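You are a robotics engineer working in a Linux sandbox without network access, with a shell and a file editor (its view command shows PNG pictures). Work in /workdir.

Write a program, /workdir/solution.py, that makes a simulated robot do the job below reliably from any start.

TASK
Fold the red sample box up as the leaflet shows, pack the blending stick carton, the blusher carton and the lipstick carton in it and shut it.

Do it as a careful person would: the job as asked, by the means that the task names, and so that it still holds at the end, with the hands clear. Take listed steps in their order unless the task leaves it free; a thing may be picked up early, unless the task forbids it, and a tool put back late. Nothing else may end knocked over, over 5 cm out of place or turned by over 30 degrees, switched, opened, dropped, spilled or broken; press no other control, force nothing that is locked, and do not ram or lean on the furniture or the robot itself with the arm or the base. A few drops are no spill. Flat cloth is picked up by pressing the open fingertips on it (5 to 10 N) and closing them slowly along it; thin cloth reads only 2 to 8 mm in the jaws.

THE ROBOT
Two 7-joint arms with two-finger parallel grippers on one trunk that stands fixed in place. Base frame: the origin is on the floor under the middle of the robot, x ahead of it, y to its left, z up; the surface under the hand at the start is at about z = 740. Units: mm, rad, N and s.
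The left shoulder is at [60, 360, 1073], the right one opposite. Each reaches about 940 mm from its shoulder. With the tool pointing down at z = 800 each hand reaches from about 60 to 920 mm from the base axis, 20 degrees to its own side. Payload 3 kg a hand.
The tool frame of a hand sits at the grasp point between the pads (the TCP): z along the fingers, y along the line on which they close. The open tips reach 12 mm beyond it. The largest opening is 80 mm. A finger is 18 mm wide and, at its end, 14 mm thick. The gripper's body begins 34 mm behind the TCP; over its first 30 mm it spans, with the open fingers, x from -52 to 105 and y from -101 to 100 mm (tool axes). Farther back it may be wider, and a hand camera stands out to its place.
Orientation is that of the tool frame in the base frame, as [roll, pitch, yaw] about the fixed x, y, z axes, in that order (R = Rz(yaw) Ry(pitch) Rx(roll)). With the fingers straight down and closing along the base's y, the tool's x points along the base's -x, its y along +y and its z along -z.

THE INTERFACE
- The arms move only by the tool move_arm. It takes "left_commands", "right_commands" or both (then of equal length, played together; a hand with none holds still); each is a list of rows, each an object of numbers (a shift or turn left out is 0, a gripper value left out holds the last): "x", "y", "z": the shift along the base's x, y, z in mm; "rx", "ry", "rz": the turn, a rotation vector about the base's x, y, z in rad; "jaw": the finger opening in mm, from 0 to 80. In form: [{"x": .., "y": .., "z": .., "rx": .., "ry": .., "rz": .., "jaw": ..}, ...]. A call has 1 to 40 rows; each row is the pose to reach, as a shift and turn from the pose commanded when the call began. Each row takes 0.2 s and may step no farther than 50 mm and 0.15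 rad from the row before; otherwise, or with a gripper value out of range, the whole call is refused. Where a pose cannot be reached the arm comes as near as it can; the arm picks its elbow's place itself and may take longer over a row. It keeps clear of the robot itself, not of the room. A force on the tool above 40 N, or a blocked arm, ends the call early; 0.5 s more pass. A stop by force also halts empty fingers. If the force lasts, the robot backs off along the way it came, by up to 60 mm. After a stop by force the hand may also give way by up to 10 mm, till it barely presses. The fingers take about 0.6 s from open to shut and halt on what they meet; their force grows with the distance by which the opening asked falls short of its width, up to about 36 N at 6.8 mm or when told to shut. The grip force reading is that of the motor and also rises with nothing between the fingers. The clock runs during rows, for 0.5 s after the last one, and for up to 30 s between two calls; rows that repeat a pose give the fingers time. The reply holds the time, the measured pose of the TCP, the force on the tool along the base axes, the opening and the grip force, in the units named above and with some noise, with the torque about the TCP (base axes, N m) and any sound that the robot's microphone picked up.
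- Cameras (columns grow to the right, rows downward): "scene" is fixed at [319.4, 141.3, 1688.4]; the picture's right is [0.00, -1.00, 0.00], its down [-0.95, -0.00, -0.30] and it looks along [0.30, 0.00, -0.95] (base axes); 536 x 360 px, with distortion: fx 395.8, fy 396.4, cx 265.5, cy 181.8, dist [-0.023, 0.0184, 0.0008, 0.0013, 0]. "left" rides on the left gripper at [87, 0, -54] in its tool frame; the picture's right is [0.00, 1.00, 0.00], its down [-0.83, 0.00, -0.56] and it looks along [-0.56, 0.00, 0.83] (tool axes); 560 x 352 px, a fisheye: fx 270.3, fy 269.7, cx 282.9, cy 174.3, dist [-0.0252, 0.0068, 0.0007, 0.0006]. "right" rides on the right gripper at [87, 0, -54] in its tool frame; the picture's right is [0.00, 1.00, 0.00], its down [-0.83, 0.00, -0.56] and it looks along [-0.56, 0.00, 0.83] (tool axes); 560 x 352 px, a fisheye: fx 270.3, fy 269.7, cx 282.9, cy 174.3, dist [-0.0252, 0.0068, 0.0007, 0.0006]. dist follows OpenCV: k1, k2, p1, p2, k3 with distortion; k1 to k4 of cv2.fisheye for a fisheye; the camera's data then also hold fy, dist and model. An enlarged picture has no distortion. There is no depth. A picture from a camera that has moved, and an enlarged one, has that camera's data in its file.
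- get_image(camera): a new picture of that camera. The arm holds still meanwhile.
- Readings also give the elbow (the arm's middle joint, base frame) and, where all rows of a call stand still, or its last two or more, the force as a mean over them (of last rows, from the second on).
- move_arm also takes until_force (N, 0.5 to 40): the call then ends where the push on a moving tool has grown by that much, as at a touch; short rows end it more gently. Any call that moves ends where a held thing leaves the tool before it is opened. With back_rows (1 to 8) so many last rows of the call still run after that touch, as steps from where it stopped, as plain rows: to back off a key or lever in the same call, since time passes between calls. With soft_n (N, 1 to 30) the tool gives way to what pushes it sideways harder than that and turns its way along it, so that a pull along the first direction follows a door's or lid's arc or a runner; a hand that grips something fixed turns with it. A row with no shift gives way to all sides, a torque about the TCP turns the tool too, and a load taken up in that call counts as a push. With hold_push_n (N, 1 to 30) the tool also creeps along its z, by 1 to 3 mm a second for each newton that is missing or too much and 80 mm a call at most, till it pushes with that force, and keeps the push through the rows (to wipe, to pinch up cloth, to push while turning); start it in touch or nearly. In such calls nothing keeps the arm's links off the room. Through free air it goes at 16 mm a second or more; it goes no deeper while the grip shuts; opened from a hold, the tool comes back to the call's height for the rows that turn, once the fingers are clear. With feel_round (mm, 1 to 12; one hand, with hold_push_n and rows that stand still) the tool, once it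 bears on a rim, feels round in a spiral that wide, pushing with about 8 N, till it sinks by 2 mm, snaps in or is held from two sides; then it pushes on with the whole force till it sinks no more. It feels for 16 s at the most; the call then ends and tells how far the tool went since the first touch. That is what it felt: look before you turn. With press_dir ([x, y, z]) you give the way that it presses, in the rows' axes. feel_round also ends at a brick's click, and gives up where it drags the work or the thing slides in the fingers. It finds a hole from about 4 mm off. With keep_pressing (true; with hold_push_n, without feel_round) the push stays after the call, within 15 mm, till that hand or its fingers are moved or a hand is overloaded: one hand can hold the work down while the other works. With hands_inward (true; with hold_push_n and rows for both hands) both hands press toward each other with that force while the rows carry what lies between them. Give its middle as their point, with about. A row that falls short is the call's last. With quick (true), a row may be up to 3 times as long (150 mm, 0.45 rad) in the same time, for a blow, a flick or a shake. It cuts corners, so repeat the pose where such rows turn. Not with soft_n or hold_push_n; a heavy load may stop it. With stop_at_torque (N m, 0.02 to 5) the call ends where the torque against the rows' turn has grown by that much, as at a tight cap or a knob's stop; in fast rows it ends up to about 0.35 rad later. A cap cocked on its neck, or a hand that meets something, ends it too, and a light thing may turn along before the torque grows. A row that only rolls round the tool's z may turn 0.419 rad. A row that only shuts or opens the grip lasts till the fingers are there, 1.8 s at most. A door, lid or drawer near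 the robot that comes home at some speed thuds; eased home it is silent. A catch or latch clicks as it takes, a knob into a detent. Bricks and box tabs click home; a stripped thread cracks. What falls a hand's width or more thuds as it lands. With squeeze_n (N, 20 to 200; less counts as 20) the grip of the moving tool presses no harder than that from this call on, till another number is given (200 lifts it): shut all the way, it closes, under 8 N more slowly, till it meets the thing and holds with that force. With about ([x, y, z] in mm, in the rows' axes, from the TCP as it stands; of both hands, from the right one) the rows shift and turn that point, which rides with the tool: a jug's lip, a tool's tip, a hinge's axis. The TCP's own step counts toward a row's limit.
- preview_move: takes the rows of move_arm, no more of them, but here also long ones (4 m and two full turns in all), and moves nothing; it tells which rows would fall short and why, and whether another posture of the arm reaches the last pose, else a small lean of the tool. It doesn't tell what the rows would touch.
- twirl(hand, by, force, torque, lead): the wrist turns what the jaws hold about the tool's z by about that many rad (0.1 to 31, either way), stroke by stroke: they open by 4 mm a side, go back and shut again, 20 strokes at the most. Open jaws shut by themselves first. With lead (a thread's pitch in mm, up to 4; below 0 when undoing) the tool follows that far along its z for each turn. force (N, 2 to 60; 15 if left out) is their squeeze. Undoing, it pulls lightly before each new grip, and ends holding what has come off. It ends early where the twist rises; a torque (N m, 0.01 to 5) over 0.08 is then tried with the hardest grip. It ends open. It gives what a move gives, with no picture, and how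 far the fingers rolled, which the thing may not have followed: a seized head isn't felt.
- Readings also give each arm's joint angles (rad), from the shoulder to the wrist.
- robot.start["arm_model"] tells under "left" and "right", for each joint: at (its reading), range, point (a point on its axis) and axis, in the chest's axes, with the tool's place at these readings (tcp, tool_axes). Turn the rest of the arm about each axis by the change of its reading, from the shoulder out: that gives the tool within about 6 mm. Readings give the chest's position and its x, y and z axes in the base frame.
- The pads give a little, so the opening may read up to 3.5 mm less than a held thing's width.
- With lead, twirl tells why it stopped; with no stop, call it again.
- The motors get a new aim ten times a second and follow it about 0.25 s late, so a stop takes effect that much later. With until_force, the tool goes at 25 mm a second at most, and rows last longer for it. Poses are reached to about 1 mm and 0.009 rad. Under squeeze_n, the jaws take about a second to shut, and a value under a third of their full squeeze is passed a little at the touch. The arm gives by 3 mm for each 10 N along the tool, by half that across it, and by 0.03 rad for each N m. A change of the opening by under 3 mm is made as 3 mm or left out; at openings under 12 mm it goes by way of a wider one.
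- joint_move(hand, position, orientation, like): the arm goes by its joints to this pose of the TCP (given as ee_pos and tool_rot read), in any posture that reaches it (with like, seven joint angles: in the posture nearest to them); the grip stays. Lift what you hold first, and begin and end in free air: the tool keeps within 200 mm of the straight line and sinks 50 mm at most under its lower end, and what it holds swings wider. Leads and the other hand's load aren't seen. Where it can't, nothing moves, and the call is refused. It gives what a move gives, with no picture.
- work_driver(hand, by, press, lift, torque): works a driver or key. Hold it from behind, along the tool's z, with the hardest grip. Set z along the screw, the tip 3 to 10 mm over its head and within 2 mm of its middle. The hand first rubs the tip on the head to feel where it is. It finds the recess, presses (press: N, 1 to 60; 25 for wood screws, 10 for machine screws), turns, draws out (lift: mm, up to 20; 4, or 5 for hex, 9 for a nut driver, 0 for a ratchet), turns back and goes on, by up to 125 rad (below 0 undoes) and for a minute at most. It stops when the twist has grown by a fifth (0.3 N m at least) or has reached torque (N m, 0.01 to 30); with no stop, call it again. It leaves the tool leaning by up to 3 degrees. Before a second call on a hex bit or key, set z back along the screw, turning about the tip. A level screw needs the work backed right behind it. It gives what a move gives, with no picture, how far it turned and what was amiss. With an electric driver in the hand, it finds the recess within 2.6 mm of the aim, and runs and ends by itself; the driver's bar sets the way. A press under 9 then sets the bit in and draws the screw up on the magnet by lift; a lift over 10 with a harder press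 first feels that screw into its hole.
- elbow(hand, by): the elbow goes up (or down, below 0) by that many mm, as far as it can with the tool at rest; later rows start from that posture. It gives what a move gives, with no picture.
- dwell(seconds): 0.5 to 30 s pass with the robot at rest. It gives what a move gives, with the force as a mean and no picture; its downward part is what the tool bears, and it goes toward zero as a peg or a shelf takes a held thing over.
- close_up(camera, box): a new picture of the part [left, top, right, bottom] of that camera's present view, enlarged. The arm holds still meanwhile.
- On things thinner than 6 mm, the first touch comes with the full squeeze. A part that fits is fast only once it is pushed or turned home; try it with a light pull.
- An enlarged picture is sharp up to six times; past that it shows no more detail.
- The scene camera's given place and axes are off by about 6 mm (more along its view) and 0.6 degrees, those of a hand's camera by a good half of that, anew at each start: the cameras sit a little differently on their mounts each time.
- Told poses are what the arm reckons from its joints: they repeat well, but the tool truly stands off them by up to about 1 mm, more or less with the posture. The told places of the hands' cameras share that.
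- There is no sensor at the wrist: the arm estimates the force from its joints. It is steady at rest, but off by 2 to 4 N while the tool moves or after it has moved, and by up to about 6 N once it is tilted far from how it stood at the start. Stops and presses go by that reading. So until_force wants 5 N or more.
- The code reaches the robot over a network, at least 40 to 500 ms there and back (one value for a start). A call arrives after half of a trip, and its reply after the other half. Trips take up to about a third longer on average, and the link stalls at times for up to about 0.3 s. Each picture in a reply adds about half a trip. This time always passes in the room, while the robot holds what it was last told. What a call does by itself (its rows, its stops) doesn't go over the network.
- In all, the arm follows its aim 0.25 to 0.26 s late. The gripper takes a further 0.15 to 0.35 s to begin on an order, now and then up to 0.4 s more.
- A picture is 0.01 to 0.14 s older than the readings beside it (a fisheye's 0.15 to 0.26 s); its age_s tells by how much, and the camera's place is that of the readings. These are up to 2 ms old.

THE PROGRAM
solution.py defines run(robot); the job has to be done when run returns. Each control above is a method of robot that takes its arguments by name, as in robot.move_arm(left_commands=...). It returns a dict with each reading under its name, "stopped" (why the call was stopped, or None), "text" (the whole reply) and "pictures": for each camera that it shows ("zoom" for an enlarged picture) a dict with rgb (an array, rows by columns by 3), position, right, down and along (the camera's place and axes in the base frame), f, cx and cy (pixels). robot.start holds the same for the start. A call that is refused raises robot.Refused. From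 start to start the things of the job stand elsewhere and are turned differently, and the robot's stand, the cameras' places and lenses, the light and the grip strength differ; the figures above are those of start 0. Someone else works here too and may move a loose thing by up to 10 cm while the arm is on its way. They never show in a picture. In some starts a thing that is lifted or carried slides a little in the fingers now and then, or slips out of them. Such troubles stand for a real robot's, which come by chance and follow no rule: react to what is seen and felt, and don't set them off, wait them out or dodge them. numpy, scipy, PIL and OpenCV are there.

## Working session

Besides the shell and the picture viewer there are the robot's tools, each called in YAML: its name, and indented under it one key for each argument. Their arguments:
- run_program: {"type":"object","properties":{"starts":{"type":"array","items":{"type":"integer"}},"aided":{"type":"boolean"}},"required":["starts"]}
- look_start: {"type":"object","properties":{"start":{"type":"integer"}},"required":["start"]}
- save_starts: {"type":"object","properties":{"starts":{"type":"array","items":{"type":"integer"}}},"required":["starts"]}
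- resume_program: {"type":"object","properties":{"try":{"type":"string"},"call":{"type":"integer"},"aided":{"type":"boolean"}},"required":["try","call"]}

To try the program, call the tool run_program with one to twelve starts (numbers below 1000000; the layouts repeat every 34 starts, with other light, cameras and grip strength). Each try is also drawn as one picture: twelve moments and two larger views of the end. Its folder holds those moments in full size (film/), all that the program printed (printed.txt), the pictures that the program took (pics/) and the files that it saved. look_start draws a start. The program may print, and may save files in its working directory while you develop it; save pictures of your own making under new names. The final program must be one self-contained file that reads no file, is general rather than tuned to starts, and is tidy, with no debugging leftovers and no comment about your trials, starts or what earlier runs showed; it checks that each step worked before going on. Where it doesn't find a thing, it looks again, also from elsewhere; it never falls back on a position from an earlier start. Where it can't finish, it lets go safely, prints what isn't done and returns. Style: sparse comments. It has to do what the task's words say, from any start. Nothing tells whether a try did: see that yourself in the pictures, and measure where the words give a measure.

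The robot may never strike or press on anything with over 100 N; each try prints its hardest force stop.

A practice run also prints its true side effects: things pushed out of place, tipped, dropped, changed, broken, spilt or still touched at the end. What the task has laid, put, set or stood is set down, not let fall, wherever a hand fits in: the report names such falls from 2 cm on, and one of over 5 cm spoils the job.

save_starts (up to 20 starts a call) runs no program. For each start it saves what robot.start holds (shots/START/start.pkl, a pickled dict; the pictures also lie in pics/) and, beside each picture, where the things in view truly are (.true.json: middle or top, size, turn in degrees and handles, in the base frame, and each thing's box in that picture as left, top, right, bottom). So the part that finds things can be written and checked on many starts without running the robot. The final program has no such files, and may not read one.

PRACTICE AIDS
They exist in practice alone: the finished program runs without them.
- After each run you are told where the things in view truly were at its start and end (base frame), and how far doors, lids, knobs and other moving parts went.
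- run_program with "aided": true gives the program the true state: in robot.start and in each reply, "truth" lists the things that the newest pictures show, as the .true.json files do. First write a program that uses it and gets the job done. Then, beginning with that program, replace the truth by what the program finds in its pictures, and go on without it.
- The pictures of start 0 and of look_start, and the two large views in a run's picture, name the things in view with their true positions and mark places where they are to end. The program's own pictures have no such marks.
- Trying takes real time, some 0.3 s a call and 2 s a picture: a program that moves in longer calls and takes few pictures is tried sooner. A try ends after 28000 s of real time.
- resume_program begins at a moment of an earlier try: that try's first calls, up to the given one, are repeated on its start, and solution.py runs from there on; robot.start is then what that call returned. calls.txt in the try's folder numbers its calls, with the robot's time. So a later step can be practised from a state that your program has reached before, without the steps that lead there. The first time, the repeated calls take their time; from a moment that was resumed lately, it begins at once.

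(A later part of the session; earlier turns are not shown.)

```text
start 3519: the program ran to its end; ended at 1191 s after 684 calls; force stops 0; side effects: none; picture: runs/074_start3519/film.png
truly, at the start (base frame, mm): red sample box middle [592.0, 49.0, 741.0], turned -39.0 degrees; blending stick carton middle [510.0, 365.0, 750.0], turned 67.0 degrees; red sample box inside top [593.0, 51.0, 743.0], turned -39.0 degrees; blusher carton middle [630.0, -183.0, 749.0], turned 58.0 degrees; lipstick carton middle [729.0, -174.0, 751.0], turned -124.0 degrees; red sample box left back ear middle [554.0, 181.0, 741.0], turned to 0.0 degrees (shut 90.0, open 0.0); red sample box left lid wing middle [611.0, 233.0, 741.0], turned to 0.0 degrees (shut 90.0, open 0.0); red sample box left side middle [505.0, 121.0, 741.0], turned to 0.0 degrees (shut 90.0, open 0.0); red sample box right front ear middle [629.0, -84.0, 741.0], turned to -0.0 degrees (shut 90.0, open 0.0); gold applicator head middle [557.0, 444.0, 762.0], turned -78.0 degrees; red sample box left front ear middle [454.0, 59.0, 741.0], turned to -0.0 degrees (shut 90.0, open 0.0); red sample box right side middle [680.0, -22.0, 741.0], turned to 0.0 degrees (shut 90.0, open 0.0); gold applicator head middle [638.0, 447.0, 762.0], turned -96.0 degrees; red sample box inner wall middle [511.0, -49.0, 741.0], turned to 0.0 degrees (shut 90.0, open 0.0); red sample box wall top middle [527.0, -30.0, 741.0], turned to -0.0 degrees (shut 90.0, open 0.0); gold applicator head middle [555.0, 508.0, 762.0], turned -91.0 degrees
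truly, at the end (base frame, mm): red sample box middle [476.0, -68.0, 741.0], turned -2.0 degrees; red sample box inside top [476.0, -66.0, 743.0], turned -2.0 degrees; red sample box wall top middle [474.0, -121.0, 785.0], turned to 80.3 degrees (shut 90.0, open 0.0); red sample box lid flap middle [474.0, -113.0, 767.0], turned to 86.2 degrees (shut 90.0, open 0.0); red sample box front wall middle [474.0, -124.0, 763.0], turned to 89.4 degrees (shut 90.0, open 0.0); red sample box inner wall middle [474.0, -117.0, 765.0], turned to 98.7 degrees (shut 90.0, open 0.0); red sample box lid middle [476.0, -60.0, 784.0], turned to 93.3 degrees (shut 90.0, open 0.0); red sample box left side middle [385.0, -64.0, 763.0], turned to 89.5 degrees (shut 90.0, open 0.0); red sample box right side middle [568.0, -71.0, 763.0], turned to 89.5 degrees (shut 90.0, open 0.0); red sample box back wall middle [479.0, -10.0, 763.0], turned to 87.1 degrees (shut 90.0, open 0.0); gold applicator head middle [557.0, 444.0, 762.0], turned -78.0 degrees; gold applicator head middle [638.0, 447.0, 762.0], turned -96.0 degrees; gold applicator head middle [555.0, 508.0, 762.0], turned -91.0 degrees
truly, parts that move: red sample box left back ear turns from 90 (shut) to 0 (open) degrees: 0 at the start, -27.9 to 156.7 on the way, 89.3 at the end; red sample box left lid wing turns from 90 (shut) to 0 (open) degrees: 0 at the start, 0 to 160.7 on the way, 95.4 at the end; red sample box left side turns from 90 (shut) to 0 (open) degrees: 0 at the start, -0.5 to 146.5 on the way, 89.5 at the end; red sample box right front ear turns from 90 (shut) to 0 (open) degrees: -0 at the start, -25.2 to 156.1 on the way, 89.5 at the end; red sample box left front ear turns from 90 (shut) to 0 (open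) degrees: -0 at the start, -27.9 to 158.5 on the way, 89.5 at the end; red sample box right side turns from 90 (shut) to 0 (open) degrees: 0 at the start, 0 to 145.1 on the way, 89.5 at the end; red sample box inner wall turns from 90 (shut) to 0 (open) degrees: 0 at the start, 0 to 105.5 on the way, 98.7 at the end; red sample box wall top turns from 90 (shut) to 0 (open) degrees: -0 at the start, -0 to 98.4 on the way, 80.3 at the end

start 3520: the program ran to its end; ended at 1321 s after 817 calls; force stops 0; side effects: none; picture: runs/074_start3520/film.png
truly, at the start (base frame, mm): red sample box middle [634.0, 7.0, 741.0], turned -85.0 degrees; blending stick carton middle [543.0, 192.0, 750.0], turned 139.0 degrees; red sample box inside top [635.0, 7.0, 743.0], turned -85.0 degrees; blusher carton middle [662.0, -215.0, 749.0], turned -88.0 degrees; lipstick carton middle [815.0, -235.0, 751.0], turned -89.0 degrees; red sample box left front ear middle [543.0, 112.0, 741.0], turned to -0.0 degrees (shut 90.0, open 0.0); red sample box left side middle [623.0, 120.0, 741.0], turned to 0.0 degrees (shut 90.0, open 0.0); gold applicator head middle [607.0, 394.0, 762.0], turned -78.0 degrees; red sample box inner wall middle [507.0, -5.0, 741.0], turned to -0.0 degrees (shut 90.0, open 0.0); red sample box wall top middle [531.0, -3.0, 741.0], turned to -0.0 degrees (shut 90.0, open 0.0); red sample box front wall middle [556.0, 0.0, 741.0], turned to -0.0 degrees (shut 90.0, open 0.0); red sample box left back ear middle [700.0, 127.0, 741.0], turned to 0.0 degrees (shut 90.0, open 0.0); gold applicator head middle [605.0, 458.0, 762.0], turned -91.0 degrees; gold applicator head middle [688.0, 397.0, 762.0], turned -96.0 degrees; red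 sample box right front ear middle [564.0, -113.0, 741.0], turned to -0.0 degrees (shut 90.0, open 0.0); red sample box back wall middle [712.0, 14.0, 741.0], turned to -0.0 degrees (shut 90.0, open 0.0)
truly, at the end (base frame, mm): red sample box inside top [535.0, -67.0, 743.0], turned -2.0 degrees; red sample box wall top middle [533.0, -122.0, 785.0], turned to 79.8 degrees (shut 90.0, open 0.0); red sample box lid flap middle [533.0, -114.0, 768.0], turned to 86.9 degrees (shut 90.0, open 0.0); red sample box front wall middle [533.0, -125.0, 763.0], turned to 89.4 degrees (shut 90.0, open 0.0); red sample box inner wall middle [533.0, -118.0, 765.0], turned to 99.1 degrees (shut 90.0, open 0.0); red sample box lid middle [535.0, -62.0, 785.0], turned to 92.4 degrees (shut 90.0, open 0.0); red sample box right side middle [627.0, -72.0, 763.0], turned to 89.4 degrees (shut 90.0, open 0.0); red sample box left side middle [443.0, -65.0, 763.0], turned to 89.4 degrees (shut 90.0, open 0.0); red sample box back wall middle [537.0, -11.0, 763.0], turned to 87.0 degrees (shut 90.0, open 0.0); gold applicator head middle [607.0, 394.0, 762.0], turned -78.0 degrees; gold applicator head middle [688.0, 397.0, 762.0], turned -96.0 degrees; gold applicator head middle [605.0, 458.0, 762.0], turned -91.0 degrees; gold applicator head middle [692.0, 459.0, 762.0], turned -100.0 degrees
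truly, parts that move: red sample box left front ear turns from 90 (shut) to 0 (open) degrees: -0 at the start, -26.7 to 158.4 on the way, 89.5 at the end; red sample box left side turns from 90 (shut) to 0 (open) degrees: 0 at the start, -0.6 to 145.6 on the way, 89.4 at the end; red sample box inner wall turns from 90 (shut) to 0 (open) degrees: -0 at the start, -0 to 108.6 on the way, 99.1 at the end; red sample box wall top turns from 90 (shut) to 0 (open) degrees: -0 at the start, -0 to 98.9 on the way, 79.8 at the end; red sample box front wall turns from 90 (shut) to 0 (open) degrees: -0 at the start, -0.1 to 90.8 on the way, 89.4 at the end; red sample box left back ear turns from 90 (shut) to 0 (open) degrees: 0 at the start, -26.7 to 155.8 on the way, 89.3 at the end; red sample box right front ear turns from 90 (shut) to 0 (open) degrees: -0 at the start, -14.3 to 154 on the way, 89.5 at the end; red sample box back wall turns from 90 (shut) to 0 (open) degrees: -0 at the start, -0.5 to 90.6 on the way, 87 at the end

start 3521: the program ran to its end; ended at 1223 s after 688 calls; force stops 0; side effects: none; picture: runs/074_start3521/film.png
truly, at the start (base frame, mm): red sample box middle [654.0, -15.0, 741.0], turned 42.0 degrees; blending stick carton middle [552.0, 291.0, 750.0], turned -78.0 degrees; red sample box inside top [653.0, -14.0, 743.0], turned 42.0 degrees; blusher carton middle [566.0, -209.0, 749.0], turned -6.0 degrees; lipstick carton middle [722.0, -283.0, 751.0], turned -94.0 degrees; red sample box right lid wing middle [627.0, 168.0, 741.0], turned to 0.0 degrees (shut 90.0, open 0.0); gold applicator head middle [657.0, 344.0, 762.0], turned -78.0 degrees; red sample box lid flap middle [507.0, 148.0, 741.0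], turned to 0.0 degrees (shut 90.0, open 0.0); red sample box lid middle [553.0, 97.0, 741.0], turned to -0.0 degrees (shut 90.0, open 0.0); gold applicator head middle [655.0, 409.0, 762.0], turned -91.0 degrees; red sample box right back ear middle [686.0, 118.0, 741.0], turned to 0.0 degrees (shut 90.0, open 0.0); gold applicator head middle [738.0, 347.0, 762.0], turned -96.0 degrees; red sample box back wall middle [601.0, 43.0, 741.0], turned to -0.0 degrees (shut 90.0, open 0.0); gold applicator head middle [742.0, 409.0, 762.0], turned -100.0 degrees; red sample box left lid wing middle [475.0, 31.0, 741.0], turned to 0.0 degrees (shut 90.0, open 0.0); red sample box left side middle [569.0, -91.0, 741.0], turned to 0.0 degrees (shut 90.0, open 0.0)
truly, at the end (base frame, mm): red sample box middle [588.0, -80.0, 741.0], turned -2.0 degrees; red sample box inside top [588.0, -79.0, 743.0], turned -2.0 degrees; red sample box wall top middle [586.0, -134.0, 785.0], turned to 83.8 degrees (shut 90.0, open 0.0); red sample box lid flap middle [587.0, -126.0, 766.0], turned to 86.0 degrees (shut 90.0, open 0.0); red sample box front wall middle [586.0, -137.0, 763.0], turned to 89.3 degrees (shut 90.0, open 0.0); red sample box inner wall middle [586.0, -130.0, 764.0], turned to 95.2 degrees (shut 90.0, open 0.0); red sample box lid middle [588.0, -73.0, 784.0], turned to 93.4 degrees (shut 90.0, open 0.0); red sample box right side middle [679.0, -83.0, 763.0], turned to 89.4 degrees (shut 90.0, open 0.0); red sample box left side middle [496.0, -78.0, 763.0], turned to 89.5 degrees (shut 90.0, open 0.0); red sample box back wall middle [589.0, -23.0, 763.0], turned to 87.1 degrees (shut 90.0, open 0.0); gold applicator head middle [657.0, 344.0, 762.0], turned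 -78.0 degrees; gold applicator head middle [738.0, 347.0, 762.0], turned -96.0 degrees; gold applicator head middle [655.0, 409.0, 762.0], turned -91.0 degrees; gold applicator head middle [742.0, 409.0, 762.0], turned -100.0 degrees; red cap middle [615.0, 504.0, 752.0], turned 0.0 degrees; red cap middle [669.0, 503.0, 752.0], turned 0.0 degrees
truly, parts that move: red sample box right lid wing turns from 90 (shut) to 0 (open) degrees: 0 at the start, 0 to 160.7 on the way, 95.4 at the end; red sample box lid flap turns from 90 (shut) to 0 (open) degrees: 0 at the start, 0 to 110.4 on the way, 86 at the end; red sample box lid turns from 90 (shut) to 0 (open) degrees: -0 at the start, -3.3 to 93.4 on the way, 93.4 at the end; red sample box right back ear turns from 90 (shut) to 0 (open) degrees: 0 at the start, -24.9 to 154.9 on the way, 89.3 at the end; red sample box back wall turns from 90 (shut) to 0 (open) degrees: -0 at the start, -0.5 to 90.6 on the way, 87.1 at the end; red sample box left lid wing turns from 90 (shut) to 0 (open) degrees: 0 at the start, -0.1 to 160.8 on the way, 95.4 at the end; red sample box left side turns from 90 (shut) to 0 (open) degrees: 0 at the start, -0.2 to 146.5 on the way, 89.5 at the end; red sample box left front ear turns from 90 (shut) to 0 (open) degrees: -0 at the start, -27.9 to 157.3 on the way, 89.5 at the end

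start 3522: the program ran to its end; ended at 1409 s after 703 calls; force stops 1, the hardest at 40 N; side effects: none; picture: runs/074_start3522/film.png
truly, at the start (base frame, mm): red sample box middle [598.0, -60.0, 741.0], turned -78.0 degrees; blending stick carton middle [652.0, 233.0, 750.0], turned 21.0 degrees; red sample box inside top [600.0, -60.0, 743.0], turned -78.0 degrees; blusher carton middle [592.0, -286.0, 749.0], turned -71.0 degrees; lipstick carton middle [685.0, -331.0, 751.0], turned -150.0 degrees; red sample box right front ear middle [543.0, -187.0, 741.0], turned to -0.0 degrees (shut 90.0, open 0.0); red sample box right side middle [621.0, -171.0, 741.0], turned to 0.0 degrees (shut 90.0, open 0.0); red sample box inner wall middle [473.0, -86.0, 741.0], turned to -0.0 degrees (shut 90.0, open 0.0); red sample box wall top middle [497.0, -81.0, 741.0], turned to -0.0 degrees (shut 90.0, open 0.0); red sample box front wall middle [521.0, -76.0, 741.0], turned to -0.0 degrees (shut 90.0, open 0.0); red sample box left back ear middle [651.0, 66.0, 741.0], turned to 0.0 degrees (shut 90.0, open 0.0); red sample box left side middle [575.0, 51.0, 741.0], turned to 0.0 degrees (shut 90.0, open 0.0); red sample box right back ear middle [697.0, -155.0, 741.0], turned to 0.0 degrees (shut 90.0, open 0.0); gold applicator head middle [557.0, 294.0, 762.0], turned -78.0 degrees; gold applicator head middle [638.0, 297.0, 762.0], turned -96.0 degrees; red sample box left front ear middle [496.0, 34.0, 741.0], turned to -0.0 degrees (shut 90.0, open 0.0)
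truly, at the end (base frame, mm): red sample box middle [477.0, -128.0, 741.0], turned -4.0 degrees; red sample box inside top [477.0, -127.0, 743.0], turned -4.0 degrees; red sample box wall top middle [474.0, -182.0, 785.0], turned to 80.0 degrees (shut 90.0, open 0.0); red sample box front wall middle [473.0, -185.0, 763.0], turned to 89.4 degrees (shut 90.0, open 0.0); red sample box inner wall middle [474.0, -178.0, 765.0], turned to 98.9 degrees (shut 90.0, open 0.0); red sample box lid flap middle [474.0, -174.0, 765.0], turned to 85.6 degrees (shut 90.0, open 0.0); red sample box lid middle [478.0, -121.0, 783.0], turned to 94.0 degrees (shut 90.0, open 0.0); red sample box left side middle [386.0, -122.0, 763.0], turned to 89.4 degrees (shut 90.0, open 0.0); red sample box right side middle [569.0, -134.0, 763.0], turned to 89.4 degrees (shut 90.0, open 0.0); red sample box back wall middle [481.0, -71.0, 763.0], turned to 87.2 degrees (shut 90.0, open 0.0); gold applicator head middle [557.0, 294.0, 762.0], turned -78.0 degrees; gold applicator head middle [638.0, 297.0, 762.0], turned -96.0 degrees; gold applicator head middle [555.0, 358.0, 762.0], turned -91.0 degrees; gold applicator head middle [642.0, 359.0, 762.0], turned -100.0 degrees; red cap middle [515.0, 454.0, 752.0], turned 0.0 degrees; red cap middle [569.0, 453.0, 752.0], turned 0.0 degrees
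truly, parts that move: red sample box right front ear turns from 90 (shut) to 0 (open) degrees: -0 at the start, -25.8 to 156.4 on the way, 89.5 at the end; red sample box right side turns from 90 (shut) to 0 (open) degrees: 0 at the start, -0.1 to 145.3 on the way, 89.4 at the end; red sample box inner wall turns from 90 (shut) to 0 (open) degrees: -0 at the start, -0 to 108.3 on the way, 98.9 at the end; red sample box wall top turns from 90 (shut) to 0 (open) degrees: -0 at the start, -0 to 98.3 on the way, 80 at the end; red sample box front wall turns from 90 (shut) to 0 (open) degrees: -0 at the start, -0.1 to 90.6 on the way, 89.4 at the end; red sample box left back ear turns from 90 (shut) to 0 (open) degrees: 0 at the start, -27.9 to 157.4 on the way, 89.3 at the end; red sample box left side turns from 90 (shut) to 0 (open) degrees: 0 at the start, -0.2 to 146.5 on the way, 89.4 at the end; red sample box right back ear turns from 90 (shut) to 0 (open) degrees: 0 at the start, -25.8 to 155.4 on the way, 89.3 at the end

start 3523: the program ran to its end; ended at 1167 s after 687 calls; force stops 0; side effects: none; picture: runs/074_start3523/film.png
truly, at the start (base frame, mm): red sample box middle [570.0, -33.0, 741.0], turned 24.0 degrees; blending stick carton middle [454.0, 285.0, 750.0], turned -43.0 degrees; red sample box inside top [569.0, -31.0, 743.0], turned 24.0 degrees; blusher carton middle [513.0, -333.0, 749.0], turned -160.0 degrees; lipstick carton middle [471.0, -194.0, 751.0], turned -25.0 degrees; red sample box left front ear middle [500.0, -152.0, 741.0], turned to -0.0 degrees (shut 90.0, open 0.0); red sample box right lid wing middle [600.0, 150.0, 741.0], turned to 0.0 degrees (shut 90.0, open 0.0); gold applicator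 head middle [557.0, 344.0, 762.0], turned -78.0 degrees; red sample box lid flap middle [479.0, 168.0, 741.0], turned to 0.0 degrees (shut 90.0, open 0.0); gold applicator head middle [638.0, 347.0, 762.0], turned -96.0 degrees; red sample box lid middle [508.0, 105.0, 741.0], turned to -0.0 degrees (shut 90.0, open 0.0); red sample box right back ear middle [641.0, 85.0, 741.0], turned to 0.0 degrees (shut 90.0, open 0.0); gold applicator head middle [555.0, 408.0, 762.0], turned -91.0 degrees; red sample box left side middle [467.0, -79.0, 741.0], turned to 0.0 degrees (shut 90.0, open 0.0); red sample box back wall middle [538.0, 39.0, 741.0], turned to -0.0 degrees (shut 90.0, open 0.0); red sample box inner wall middle [622.0, -149.0, 741.0], turned to 0.0 degrees (shut 90.0, open 0.0)
truly, at the end (base frame, mm): red sample box inside top [483.0, -81.0, 743.0], turned -1.0 degrees; red sample box wall top middle [483.0, -136.0, 785.0], turned to 82.6 degrees (shut 90.0, open 0.0); red sample box lid flap middle [483.0, -128.0, 768.0], turned to 86.7 degrees (shut 90.0, open 0.0); red sample box front wall middle [482.0, -139.0, 763.0], turned to 89.3 degrees (shut 90.0, open 0.0); red sample box inner wall middle [483.0, -132.0, 764.0], turned to 96.3 degrees (shut 90.0, open 0.0); red sample box lid middle [483.0, -75.0, 785.0], turned to 92.7 degrees (shut 90.0, open 0.0); red sample box left lid wing middle [398.0, -77.0, 769.0], turned to 96.0 degrees (shut 90.0, open 0.0); red sample box left side middle [392.0, -81.0, 763.0], turned to 89.4 degrees (shut 90.0, open 0.0); red sample box right side middle [575.0, -84.0, 763.0], turned to 89.4 degrees (shut 90.0, open 0.0); red sample box back wall middle [484.0, -25.0, 763.0], turned to 87.0 degrees (shut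 90.0, open 0.0); gold applicator head middle [557.0, 344.0, 762.0], turned -78.0 degrees; gold applicator head middle [638.0, 347.0, 762.0], turned -96.0 degrees; gold applicator head middle [555.0, 408.0, 762.0], turned -91.0 degrees; gold applicator head middle [642.0, 409.0, 762.0], turned -100.0 degrees; red cap middle [515.0, 504.0, 752.0], turned 0.0 degrees
truly, parts that move: red sample box left front ear turns from 90 (shut) to 0 (open) degrees: -0 at the start, -27.9 to 157.9 on the way, 89.5 at the end; red sample box right lid wing turns from 90 (shut) to 0 (open) degrees: 0 at the start, 0 to 157.3 on the way, 93.2 at the end; red sample box lid flap turns from 90 (shut) to 0 (open) degrees: 0 at the start, 0 to 112.1 on the way, 86.7 at the end; red sample box lid turns from 90 (shut) to 0 (open) degrees: -0 at the start, -3.2 to 92.7 on the way, 92.7 at the end; red sample box right back ear turns from 90 (shut) to 0 (open) degrees: 0 at the start, -27.1 to 154.7 on the way, 89.3 at the end; red sample box left side turns from 90 (shut) to 0 (open) degrees: 0 at the start, -0.3 to 146.6 on the way, 89.4 at the end; red sample box back wall turns from 90 (shut) to 0 (open) degrees: -0 at the start, -0.5 to 90.6 on the way, 87 at the end; red sample box inner wall turns from 90 (shut) to 0 (open) degrees: 0 at the start, 0 to 106.2 on the way, 96.3 at the end
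```

```bash
cd /workdir && for d in runs/074_*; do echo "$d: $(cat $d/printed.txt | tail -2)"; done; grep -niE "stop|force" runs/074_start3522/calls.txt | cut -c1-220 | grep -viE "until_force" | head; sed -n 1,4p runs/074_start3522/calls.txt | cut -c1-250
```

```text
runs/074_start3504: 
runs/074_start3507: 
runs/074_start3510: 
runs/074_start3514: 
runs/074_start3517: 
runs/074_start3518: 
runs/074_start3519: 
runs/074_start3520: 
runs/074_start3521: 
runs/074_start3522: 
runs/074_start3523: 
1 0.9 s move_arm
2 4.3 s move_arm
3 5.4 s move_arm
4 11.2 s joint_move
```

run_program:
  starts: [3524,3525,3526,3527,3528,3529,3531,3532,3533,3534,3535]
  aided: false

```text
start 3524: the program ran to its end; ended at 1262 s after 723 calls; force stops 0; side effects: none; picture: runs/075_start3524/film.png
truly, at the start (base frame, mm): red sample box middle [641.0, 7.0, 741.0], turned -90.0 degrees; blending stick carton middle [565.0, 201.0, 750.0], turned -34.0 degrees; red sample box inside top [643.0, 7.0, 743.0], turned -90.0 degrees; blusher carton middle [679.0, -168.0, 749.0], turned -180.0 degrees; lipstick carton middle [833.0, -199.0, 751.0], turned -155.0 degrees; red sample box right front ear middle [561.0, -106.0, 741.0], turned to -0.0 degrees (shut 90.0, open 0.0); red sample box right side middle [641.0, -106.0, 741.0], turned to 0.0 degrees (shut 90.0, open 0.0); red sample box right back ear middle [719.0, -106.0, 741.0], turned to 0.0 degrees (shut 90.0, open 0.0); red sample box left front ear middle [561.0, 120.0, 741.0], turned to -0.0 degrees (shut 90.0, open 0.0); red sample box left side middle [641.0, 120.0, 741.0], turned to 0.0 degrees (shut 90.0, open 0.0); red sample box front wall middle [563.0, 7.0, 741.0], turned to -0.0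 degrees (shut 90.0, open 0.0); red sample box wall top middle [538.0, 7.0, 741.0], turned to -0.0 degrees (shut 90.0, open 0.0); red sample box inner wall middle [513.0, 7.0, 741.0], turned to -0.0 degrees (shut 90.0, open 0.0); red sample box right lid wing middle [795.0, -95.0, 741.0], turned to 0.0 degrees (shut 90.0, open 0.0); gold applicator head middle [657.0, 394.0, 762.0], turned -78.0 degrees; red sample box back wall middle [719.0, 7.0, 741.0], turned to -0.0 degrees (shut 90.0, open 0.0)
truly, at the end (base frame, mm): red sample box middle [582.0, -74.0, 741.0], turned -4.0 degrees; red sample box inside top [582.0, -72.0, 743.0], turned -4.0 degrees; red sample box wall top middle [578.0, -128.0, 785.0], turned to 79.8 degrees (shut 90.0, open 0.0); red sample box lid flap middle [579.0, -119.0, 769.0], turned to 87.2 degrees (shut 90.0, open 0.0); red sample box front wall middle [578.0, -131.0, 763.0], turned to 89.4 degrees (shut 90.0, open 0.0); red sample box inner wall middle [579.0, -124.0, 765.0], turned to 99.1 degrees (shut 90.0, open 0.0); red sample box lid middle [582.0, -67.0, 785.0], turned to 92.1 degrees (shut 90.0, open 0.0); red sample box right side middle [673.0, -80.0, 763.0], turned to 89.3 degrees (shut 90.0, open 0.0); red sample box left side middle [490.0, -68.0, 763.0], turned to 89.3 degrees (shut 90.0, open 0.0); red sample box back wall middle [586.0, -17.0, 763.0], turned to 87.0 degrees (shut 90.0, open 0.0); gold applicator head middle [657.0, 394.0, 762.0], turned -78.0 degrees; gold applicator head middle [738.0, 397.0, 762.0], turned -96.0 degrees; gold applicator head middle [655.0, 459.0, 762.0], turned -91.0 degrees; gold applicator head middle [742.0, 459.0, 762.0], turned -100.0 degrees
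truly, parts that move: red sample box right front ear turns from 90 (shut) to 0 (open) degrees: -0 at the start, -20 to 158.6 on the way, 89.5 at the end; red sample box right side turns from 90 (shut) to 0 (open) degrees: 0 at the start, 0 to 143.2 on the way, 89.3 at the end; red sample box right back ear turns from 90 (shut) to 0 (open) degrees: 0 at the start, -20 to 156.4 on the way, 89.3 at the end; red sample box left front ear turns from 90 (shut) to 0 (open) degrees: -0 at the start, -22.6 to 155.9 on the way, 89.5 at the end; red sample box left side turns from 90 (shut) to 0 (open) degrees: 0 at the start, -0.6 to 144.1 on the way, 89.3 at the end; red sample box front wall turns from 90 (shut) to 0 (open) degrees: -0 at the start, -0 to 90.9 on the way, 89.4 at the end; red sample box wall top turns from 90 (shut) to 0 (open) degrees: -0 at the start, -0 to 98.8 on the way, 79.8 at the end; red sample box inner wall turns from 90 (shut) to 0 (open) degrees: -0 at the start, -0 to 108.1 on the way, 99.1 at the end

start 3525: the program ran to its end; ended at 1160 s after 740 calls; force stops 0; side effects: none; picture: runs/075_start3525/film.png
truly, at the start (base frame, mm): red sample box middle [665.0, 63.0, 741.0], turned 105.0 degrees; blending stick carton middle [639.0, 273.0, 750.0], turned -24.0 degrees; red sample box inside top [663.0, 63.0, 743.0], turned 105.0 degrees; blusher carton middle [596.0, -298.0, 749.0], turned -131.0 degrees; lipstick carton middle [867.0, -183.0, 751.0], turned 155.0 degrees; gold applicator head middle [657.0, 344.0, 762.0], turned -78.0 degrees; red sample box right side middle [635.0, 173.0, 741.0], turned to 0.0 degrees (shut 90.0, open 0.0); red sample box right back ear middle [560.0, 152.0, 741.0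], turned to 0.0 degrees (shut 90.0, open 0.0); red sample box right front ear middle [712.0, 194.0, 741.0], turned to -0.0 degrees (shut 90.0, open 0.0); gold applicator head middle [655.0, 408.0, 762.0], turned -91.0 degrees; gold applicator head middle [738.0, 347.0, 762.0], turned -96.0 degrees; red sample box right lid wing middle [489.0, 121.0, 741.0], turned to 0.0 degrees (shut 90.0, open 0.0); gold applicator head middle [742.0, 409.0, 762.0], turned -100.0 degrees; red sample box back wall middle [589.0, 43.0, 741.0], turned to -0.0 degrees (shut 90.0, open 0.0); red sample box front wall middle [740.0, 84.0, 741.0], turned to -0.0 degrees (shut 90.0, open 0.0); red sample box wall top middle [764.0, 91.0, 741.0], turned to -0.0 degrees (shut 90.0, open 0.0)
truly, at the end (base frame, mm): red sample box wall top middle [583.0, -144.0, 785.0], turned to 79.4 degrees (shut 90.0, open 0.0); red sample box lid flap middle [584.0, -135.0, 767.0], turned to 86.4 degrees (shut 90.0, open 0.0); red sample box front wall middle [583.0, -147.0, 763.0], turned to 89.4 degrees (shut 90.0, open 0.0); red sample box inner wall middle [583.0, -140.0, 765.0], turned to 99.5 degrees (shut 90.0, open 0.0); red sample box lid middle [586.0, -83.0, 784.0], turned to 93.1 degrees (shut 90.0, open 0.0); red sample box right side middle [677.0, -94.0, 763.0], turned to 89.4 degrees (shut 90.0, open 0.0); red sample box left side middle [494.0, -86.0, 763.0], turned to 89.4 degrees (shut 90.0, open 0.0); red sample box back wall middle [588.0, -32.0, 763.0], turned to 87.0 degrees (shut 90.0, open 0.0); gold applicator head middle [657.0, 344.0, 762.0], turned -78.0 degrees; gold applicator head middle [738.0, 347.0, 762.0], turned -96.0 degrees; gold applicator head middle [655.0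, 408.0, 762.0], turned -91.0 degrees; gold applicator head middle [742.0, 409.0, 762.0], turned -100.0 degrees
truly, parts that move: red sample box right side turns from 90 (shut) to 0 (open) degrees: 0 at the start, 0 to 142.3 on the way, 89.4 at the end; red sample box right back ear turns from 90 (shut) to 0 (open) degrees: 0 at the start, -17.5 to 155.9 on the way, 89.3 at the end; red sample box right front ear turns from 90 (shut) to 0 (open) degrees: -0 at the start, -17.5 to 156.2 on the way, 89.5 at the end; red sample box right lid wing turns from 90 (shut) to 0 (open) degrees: 0 at the start, 0 to 159.9 on the way, 94.7 at the end; red sample box back wall turns from 90 (shut) to 0 (open) degrees: -0 at the start, -0.5 to 90.6 on the way, 87 at the end; red sample box front wall turns from 90 (shut) to 0 (open) degrees: -0 at the start, -0 to 91.5 on the way, 89.4 at the end; red sample box wall top turns from 90 (shut) to 0 (open) degrees: -0 at the start, -0 to 98.7 on the way, 79.4 at the end; red sample box left lid wing turns from 90 (shut) to 0 (open) degrees: 0 at the start, 0 to 159.3 on the way, 94.4 at the end

start 3526: the program ran to its end; ended at 1323 s after 748 calls; force stops 0; side effects: none; picture: runs/075_start3526/film.png
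truly, at the start (base frame, mm): red sample box middle [552.0, -77.0, 741.0], turned 139.0 degrees; blending stick carton middle [397.0, 124.0, 750.0], turned -147.0 degrees; red sample box inside top [551.0, -78.0, 743.0], turned 139.0 degrees; blusher carton middle [628.0, -266.0, 749.0], turned 110.0 degrees; lipstick carton middle [657.0, -391.0, 751.0], turned -64.0 degrees; red sample box lid flap middle [407.0, -242.0, 741.0], turned to 0.0 degrees (shut 90.0, open 0.0); red sample box left lid wing middle [528.0, -260.0, 741.0], turned to 0.0 degrees (shut 90.0, open 0.0); red sample box lid middle [452.0, -190.0, 741.0], turned to -0.0 degrees (shut 90.0, open 0.0); red sample box left back ear middle [586.0, -210.0, 741.0], turned to 0.0 degrees (shut 90.0, open 0.0); red sample box inner wall middle [636.0, 19.0, 741.0], turned to 0.0 degrees (shut 90.0, open 0.0); red sample box right front ear middle [520.0, 58.0, 741.0], turned to -0.0 degrees (shut 90.0, open 0.0); red sample box back wall middle [501.0, -136.0, 741.0], turned to -0.0 degrees (shut 90.0, open 0.0); red sample box wall top middle [620.0, 1.0, 741.0], turned to -0.0 degrees (shut 90.0, open 0.0); red sample box front wall middle [604.0, -18.0, 741.0], turned to -0.0 degrees (shut 90.0, open 0.0); red sample box right lid wing middle [374.0, -125.0, 741.0], turned to 0.0 degrees (shut 90.0, open 0.0); red sample box right side middle [467.0, -2.0, 741.0], turned to 0.0 degrees (shut 90.0, open 0.0)
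truly, at the end (base frame, mm): red sample box middle [432.0, -69.0, 741.0], turned -3.0 degrees; red sample box wall top middle [429.0, -123.0, 785.0], turned to 81.7 degrees (shut 90.0, open 0.0); red sample box front wall middle [429.0, -126.0, 763.0], turned to 89.4 degrees (shut 90.0, open 0.0); red sample box inner wall middle [429.0, -119.0, 764.0], turned to 97.2 degrees (shut 90.0, open 0.0); red sample box lid flap middle [430.0, -115.0, 765.0], turned to 85.3 degrees (shut 90.0, open 0.0); red sample box lid middle [433.0, -62.0, 783.0], turned to 94.2 degrees (shut 90.0, open 0.0); red sample box left lid wing middle [348.0, -60.0, 768.0], turned to 97.0 degrees (shut 90.0, open 0.0); red sample box right side middle [524.0, -75.0, 763.0], turned to 89.4 degrees (shut 90.0, open 0.0); red sample box left side middle [341.0, -64.0, 763.0], turned to 89.4 degrees (shut 90.0, open 0.0); red sample box back wall middle [436.0, -12.0, 763.0], turned to 87.2 degrees (shut 90.0, open 0.0); gold applicator head middle [507.0, 294.0, 762.0], turned -78.0 degrees; gold applicator head middle [588.0, 297.0, 762.0], turned -96.0 degrees; gold applicator head middle [505.0, 358.0, 762.0], turned -91.0 degrees; gold applicator head middle [592.0, 359.0, 762.0], turned -100.0 degrees; red cap middle [465.0, 454.0, 752.0], turned 0.0 degrees; red cap middle [519.0, 453.0, 752.0], turned 0.0 degrees
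truly, parts that move: red sample box lid flap turns from 90 (shut) to 0 (open) degrees: 0 at the start, 0 to 108.6 on the way, 85.3 at the end; red sample box left lid wing turns from 90 (shut) to 0 (open) degrees: 0 at the start, 0 to 163.2 on the way, 97 at the end; red sample box lid turns from 90 (shut) to 0 (open) degrees: -0 at the start, -3.2 to 94.2 on the way, 94.2 at the end; red sample box left back ear turns from 90 (shut) to 0 (open) degrees: 0 at the start, -27.9 to 157.1 on the way, 89.3 at the end; red sample box inner wall turns from 90 (shut) to 0 (open) degrees: 0 at the start, 0 to 108.8 on the way, 97.2 at the end; red sample box right front ear turns from 90 (shut) to 0 (open) degrees: -0 at the start, -25 to 157.6 on the way, 89.5 at the end; red sample box back wall turns from 90 (shut) to 0 (open) degrees: -0 at the start, -0.5 to 90.6 on the way, 87.2 at the end; red sample box wall top turns from 90 (shut) to 0 (open) degrees: -0 at the start, -0 to 98.3 on the way, 81.7 at the end

start 3527: the program ran to its end; ended at 1215 s after 753 calls; force stops 0; side effects: none; picture: runs/075_start3527/film.png
truly, at the start (base frame, mm): red sample box middle [630.0, 117.0, 741.0], turned -142.0 degrees; blending stick carton middle [751.0, 290.0, 750.0], turned 166.0 degrees; red sample box inside top [631.0, 116.0, 743.0], turned -142.0 degrees; blusher carton middle [554.0, -106.0, 749.0], turned -146.0 degrees; lipstick carton middle [637.0, -177.0, 751.0], turned 100.0 degrees; red sample box inner wall middle [551.0, 217.0, 741.0], turned to 0.0 degrees (shut 90.0, open 0.0); red sample box wall top middle [566.0, 198.0, 741.0], turned to -0.0 degrees (shut 90.0, open 0.0); red sample box front wall middle [582.0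, 179.0, 741.0], turned to -0.0 degrees (shut 90.0, open 0.0); red sample box right front ear middle [492.0, 110.0, 741.0], turned to -0.0 degrees (shut 90.0, open 0.0); red sample box left front ear middle [669.0, 250.0, 741.0], turned to -0.0 degrees (shut 90.0, open 0.0); red sample box right lid wing middle [646.0, -67.0, 741.0], turned to 0.0 degrees (shut 90.0, open 0.0); red sample box right back ear middle [590.0, -14.0, 741.0], turned to 0.0 degrees (shut 90.0, open 0.0); red sample box right side middle [542.0, 47.0, 741.0], turned to 0.0 degrees (shut 90.0, open 0.0); red sample box left side middle [719.0, 188.0, 741.0], turned to 0.0 degrees (shut 90.0, open 0.0); red sample box back wall middle [679.0, 56.0, 741.0], turned to -0.0 degrees (shut 90.0, open 0.0); gold applicator head middle [557.0, 494.0, 762.0], turned -78.0 degrees
truly, at the end (base frame, mm): red sample box inside top [480.0, -69.0, 743.0], turned -3.0 degrees; red sample box wall top middle [477.0, -124.0, 785.0], turned to 80.5 degrees (shut 90.0, open 0.0); red sample box lid flap middle [477.0, -116.0, 767.0], turned to 86.4 degrees (shut 90.0, open 0.0); red sample box front wall middle [477.0, -127.0, 763.0], turned to 89.4 degrees (shut 90.0, open 0.0); red sample box inner wall middle [477.0, -120.0, 764.0], turned to 98.4 degrees (shut 90.0, open 0.0); red sample box lid middle [480.0, -63.0, 784.0], turned to 93.0 degrees (shut 90.0, open 0.0); red sample box right side middle [571.0, -75.0, 763.0], turned to 89.4 degrees (shut 90.0, open 0.0); red sample box left side middle [388.0, -66.0, 763.0], turned to 89.4 degrees (shut 90.0, open 0.0); red sample box back wall middle [482.0, -13.0, 763.0], turned to 87.0 degrees (shut 90.0, open 0.0); gold applicator head middle [557.0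, 494.0, 762.0], turned -78.0 degrees
truly, parts that move: red sample box inner wall turns from 90 (shut) to 0 (open) degrees: 0 at the start, 0 to 108.3 on the way, 98.4 at the end; red sample box wall top turns from 90 (shut) to 0 (open) degrees: -0 at the start, -0 to 97.5 on the way, 80.5 at the end; red sample box front wall turns from 90 (shut) to 0 (open) degrees: -0 at the start, -0 to 90.7 on the way, 89.4 at the end; red sample box right front ear turns from 90 (shut) to 0 (open) degrees: -0 at the start, -27.1 to 158.5 on the way, 89.5 at the end; red sample box left front ear turns from 90 (shut) to 0 (open) degrees: -0 at the start, -34.2 to 156.5 on the way, 89.5 at the end; red sample box right lid wing turns from 90 (shut) to 0 (open) degrees: 0 at the start, 0 to 162.1 on the way, 96.2 at the end; red sample box right back ear turns from 90 (shut) to 0 (open) degrees: 0 at the start, -27.1 to 154.3 on the way, 89.3 at the end; red sample box right side turns from 90 (shut) to 0 (open) degrees: 0 at the start, 0 to 145.8 on the way, 89.4 at the end

start 3528: the program ran to its end; ended at 1372 s after 737 calls; force stops 0; side effects: none; picture: runs/075_start3528/film.png
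truly, at the start (base frame, mm): red sample box middle [684.0, -86.0, 741.0], turned 83.0 degrees; blending stick carton middle [489.0, 239.0, 750.0], turned -145.0 degrees; red sample box inside top [683.0, -86.0, 743.0], turned 83.0 degrees; blusher carton middle [696.0, -362.0, 749.0], turned -107.0 degrees; lipstick carton middle [546.0, -270.0, 751.0], turned 132.0 degrees; gold applicator head middle [557.0, 344.0, 762.0], turned -78.0 degrees; gold applicator head middle [638.0, 347.0, 762.0], turned -96.0 degrees; red sample box left lid wing middle [520.0, -170.0, 741.0], turned to 0.0 degrees (shut 90.0, open 0.0); red sample box right back ear middle [620.0, 35.0, 741.0], turned to 0.0 degrees (shut 90.0, open 0.0); red sample box left back ear middle [594.0, -189.0, 741.0], turned to 0.0 degrees (shut 90.0, open 0.0); red sample box right lid wing middle [544.0, 34.0, 741.0], turned to 0.0 degrees (shut 90.0, open 0.0); red sample box right side middle [698.0, 27.0, 741.0], turned to 0.0 degrees (shut 90.0, open 0.0); gold applicator head middle [642.0, 409.0, 762.0], turned -100.0 degrees; gold applicator head middle [555.0, 408.0, 762.0], turned -91.0 degrees; red sample box left side middle [671.0, -198.0, 741.0], turned to 0.0 degrees (shut 90.0, open 0.0); red sample box right front ear middle [777.0, 17.0, 741.0], turned to -0.0 degrees (shut 90.0, open 0.0)
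truly, at the end (base frame, mm): red sample box inside top [484.0, -79.0, 743.0], turned -1.0 degrees; red sample box wall top middle [484.0, -134.0, 785.0], turned to 80.5 degrees (shut 90.0, open 0.0); red sample box lid flap middle [484.0, -126.0, 766.0], turned to 86.1 degrees (shut 90.0, open 0.0); red sample box front wall middle [484.0, -138.0, 763.0], turned to 89.4 degrees (shut 90.0, open 0.0); red sample box inner wall middle [484.0, -130.0, 765.0], turned to 98.5 degrees (shut 90.0, open 0.0); red sample box lid middle [485.0, -74.0, 784.0], turned to 93.4 degrees (shut 90.0, open 0.0); red sample box right side middle [576.0, -82.0, 763.0], turned to 89.5 degrees (shut 90.0, open 0.0); red sample box left side middle [393.0, -80.0, 763.0], turned to 89.5 degrees (shut 90.0, open 0.0); red sample box back wall middle [485.0, -23.0, 763.0], turned to 87.1 degrees (shut 90.0, open 0.0); gold applicator head middle [557.0, 344.0, 762.0], turned -78.0 degrees; gold applicator head middle [638.0, 347.0, 762.0], turned -96.0 degrees; gold applicator head middle [555.0, 408.0, 762.0], turned -91.0 degrees; gold applicator head middle [642.0, 409.0, 762.0], turned -100.0 degrees; red cap middle [515.0, 504.0, 752.0], turned 0.0 degrees; red cap middle [569.0, 503.0, 752.0], turned 0.0 degrees
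truly, parts that move: red sample box left lid wing turns from 90 (shut) to 0 (open) degrees: 0 at the start, 0 to 163.4 on the way, 97.1 at the end; red sample box right back ear turns from 90 (shut) to 0 (open) degrees: 0 at the start, -23.4 to 156.1 on the way, 89.3 at the end; red sample box left back ear turns from 90 (shut) to 0 (open) degrees: 0 at the start, -27.9 to 157.2 on the way, 89.3 at the end; red sample box right lid wing turns from 90 (shut) to 0 (open) degrees: 0 at the start, 0 to 162.4 on the way, 96.5 at the end; red sample box right side turns from 90 (shut) to 0 (open) degrees: 0 at the start, 0 to 144.4 on the way, 89.5 at the end; red sample box left side turns from 90 (shut) to 0 (open) degrees: 0 at the start, -0.7 to 146.6 on the way, 89.5 at the end; red sample box right front ear turns from 90 (shut) to 0 (open) degrees: -0 at the start, -23.4 to 157.4 on the way, 89.5 at the end; red sample box back wall turns from 90 (shut) to 0 (open) degrees: -0 at the start, -0.5 to 90.6 on the way, 87.1 at the end

start 3529: the program ran to its end; ended at 1256 s after 718 calls; force stops 0; side effects: none; picture: runs/075_start3529/film.png
truly, at the start (base frame, mm): red sample box middle [696.0, -138.0, 741.0], turned 5.0 degrees; blending stick carton middle [468.0, 166.0, 750.0], turned -91.0 degrees; red sample box inside top [696.0, -136.0, 743.0], turned 5.0 degrees; blusher carton middle [447.0, -40.0, 749.0], turned -106.0 degrees; lipstick carton middle [466.0, -142.0, 751.0], turned 55.0 degrees; red sample box lid flap middle [677.0, 81.0, 741.0], turned to 0.0 degrees (shut 90.0, open 0.0); red sample box lid middle [683.0, 13.0, 741.0], turned to -0.0 degrees (shut 90.0, open 0.0); red sample box right lid wing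 middle [785.0, 24.0, 741.0], turned to 0.0 degrees (shut 90.0, open 0.0); red sample box left lid wing middle [581.0, 6.0, 741.0], turned to 0.0 degrees (shut 90.0, open 0.0); red sample box left front ear middle [590.0, -228.0, 741.0], turned to -0.0 degrees (shut 90.0, open 0.0); red sample box back wall middle [689.0, -60.0, 741.0], turned to -0.0 degrees (shut 90.0, open 0.0); gold applicator head middle [638.0, 347.0, 762.0], turned -96.0 degrees; red sample box right back ear middle [802.0, -51.0, 741.0], turned to 0.0 degrees (shut 90.0, open 0.0); red sample box left back ear middle [577.0, -70.0, 741.0], turned to 0.0 degrees (shut 90.0, open 0.0); red sample box inner wall middle [707.0, -265.0, 741.0], turned to 0.0 degrees (shut 90.0, open 0.0); red sample box wall top middle [705.0, -241.0, 741.0], turned to -0.0 degrees (shut 90.0, open 0.0)
truly, at the end (base frame, mm): red sample box inside top [482.0, -77.0, 743.0], turned -1.0 degrees; red sample box wall top middle [481.0, -132.0, 785.0], turned to 80.2 degrees (shut 90.0, open 0.0); red sample box lid flap middle [481.0, -124.0, 766.0], turned to 86.1 degrees (shut 90.0, open 0.0); red sample box front wall middle [481.0, -135.0, 763.0], turned to 89.4 degrees (shut 90.0, open 0.0); red sample box inner wall middle [481.0, -128.0, 765.0], turned to 98.7 degrees (shut 90.0, open 0.0); red sample box lid middle [483.0, -71.0, 784.0], turned to 93.4 degrees (shut 90.0, open 0.0); red sample box left side middle [391.0, -76.0, 763.0], turned to 89.5 degrees (shut 90.0, open 0.0); red sample box right side middle [574.0, -80.0, 763.0], turned to 89.4 degrees (shut 90.0, open 0.0); red sample box back wall middle [484.0, -21.0, 763.0], turned to 87.1 degrees (shut 90.0, open 0.0); gold applicator head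 middle [557.0, 344.0, 762.0], turned -78.0 degrees; gold applicator head middle [638.0, 347.0, 762.0], turned -96.0 degrees; gold applicator head middle [555.0, 408.0, 762.0], turned -91.0 degrees; gold applicator head middle [642.0, 409.0, 762.0], turned -100.0 degrees; red cap middle [515.0, 503.0, 752.0], turned 0.0 degrees; red cap middle [569.0, 502.0, 752.0], turned 0.0 degrees
truly, parts that move: red sample box lid flap turns from 90 (shut) to 0 (open) degrees: 0 at the start, 0 to 110 on the way, 86.1 at the end; red sample box lid turns from 90 (shut) to 0 (open) degrees: -0 at the start, -3.2 to 93.4 on the way, 93.4 at the end; red sample box right lid wing turns from 90 (shut) to 0 (open) degrees: 0 at the start, 0 to 160.8 on the way, 95.4 at the end; red sample box left lid wing turns from 90 (shut) to 0 (open) degrees: 0 at the start, -0.3 to 159.4 on the way, 94.6 at the end; red sample box left front ear turns from 90 (shut) to 0 (open) degrees: -0 at the start, -29.3 to 157.1 on the way, 89.5 at the end; red sample box back wall turns from 90 (shut) to 0 (open) degrees: -0 at the start, -0.5 to 90.6 on the way, 87.1 at the end; red sample box right back ear turns from 90 (shut) to 0 (open) degrees: 0 at the start, -27 to 155.3 on the way, 89.3 at the end; red sample box left back ear turns from 90 (shut) to 0 (open) degrees: 0 at the start, -29.2 to 158.2 on the way, 89.3 at the end

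start 3531: the program ran to its end; ended at 1200 s after 739 calls; force stops 0; side effects: none; picture: runs/075_start3531/film.png
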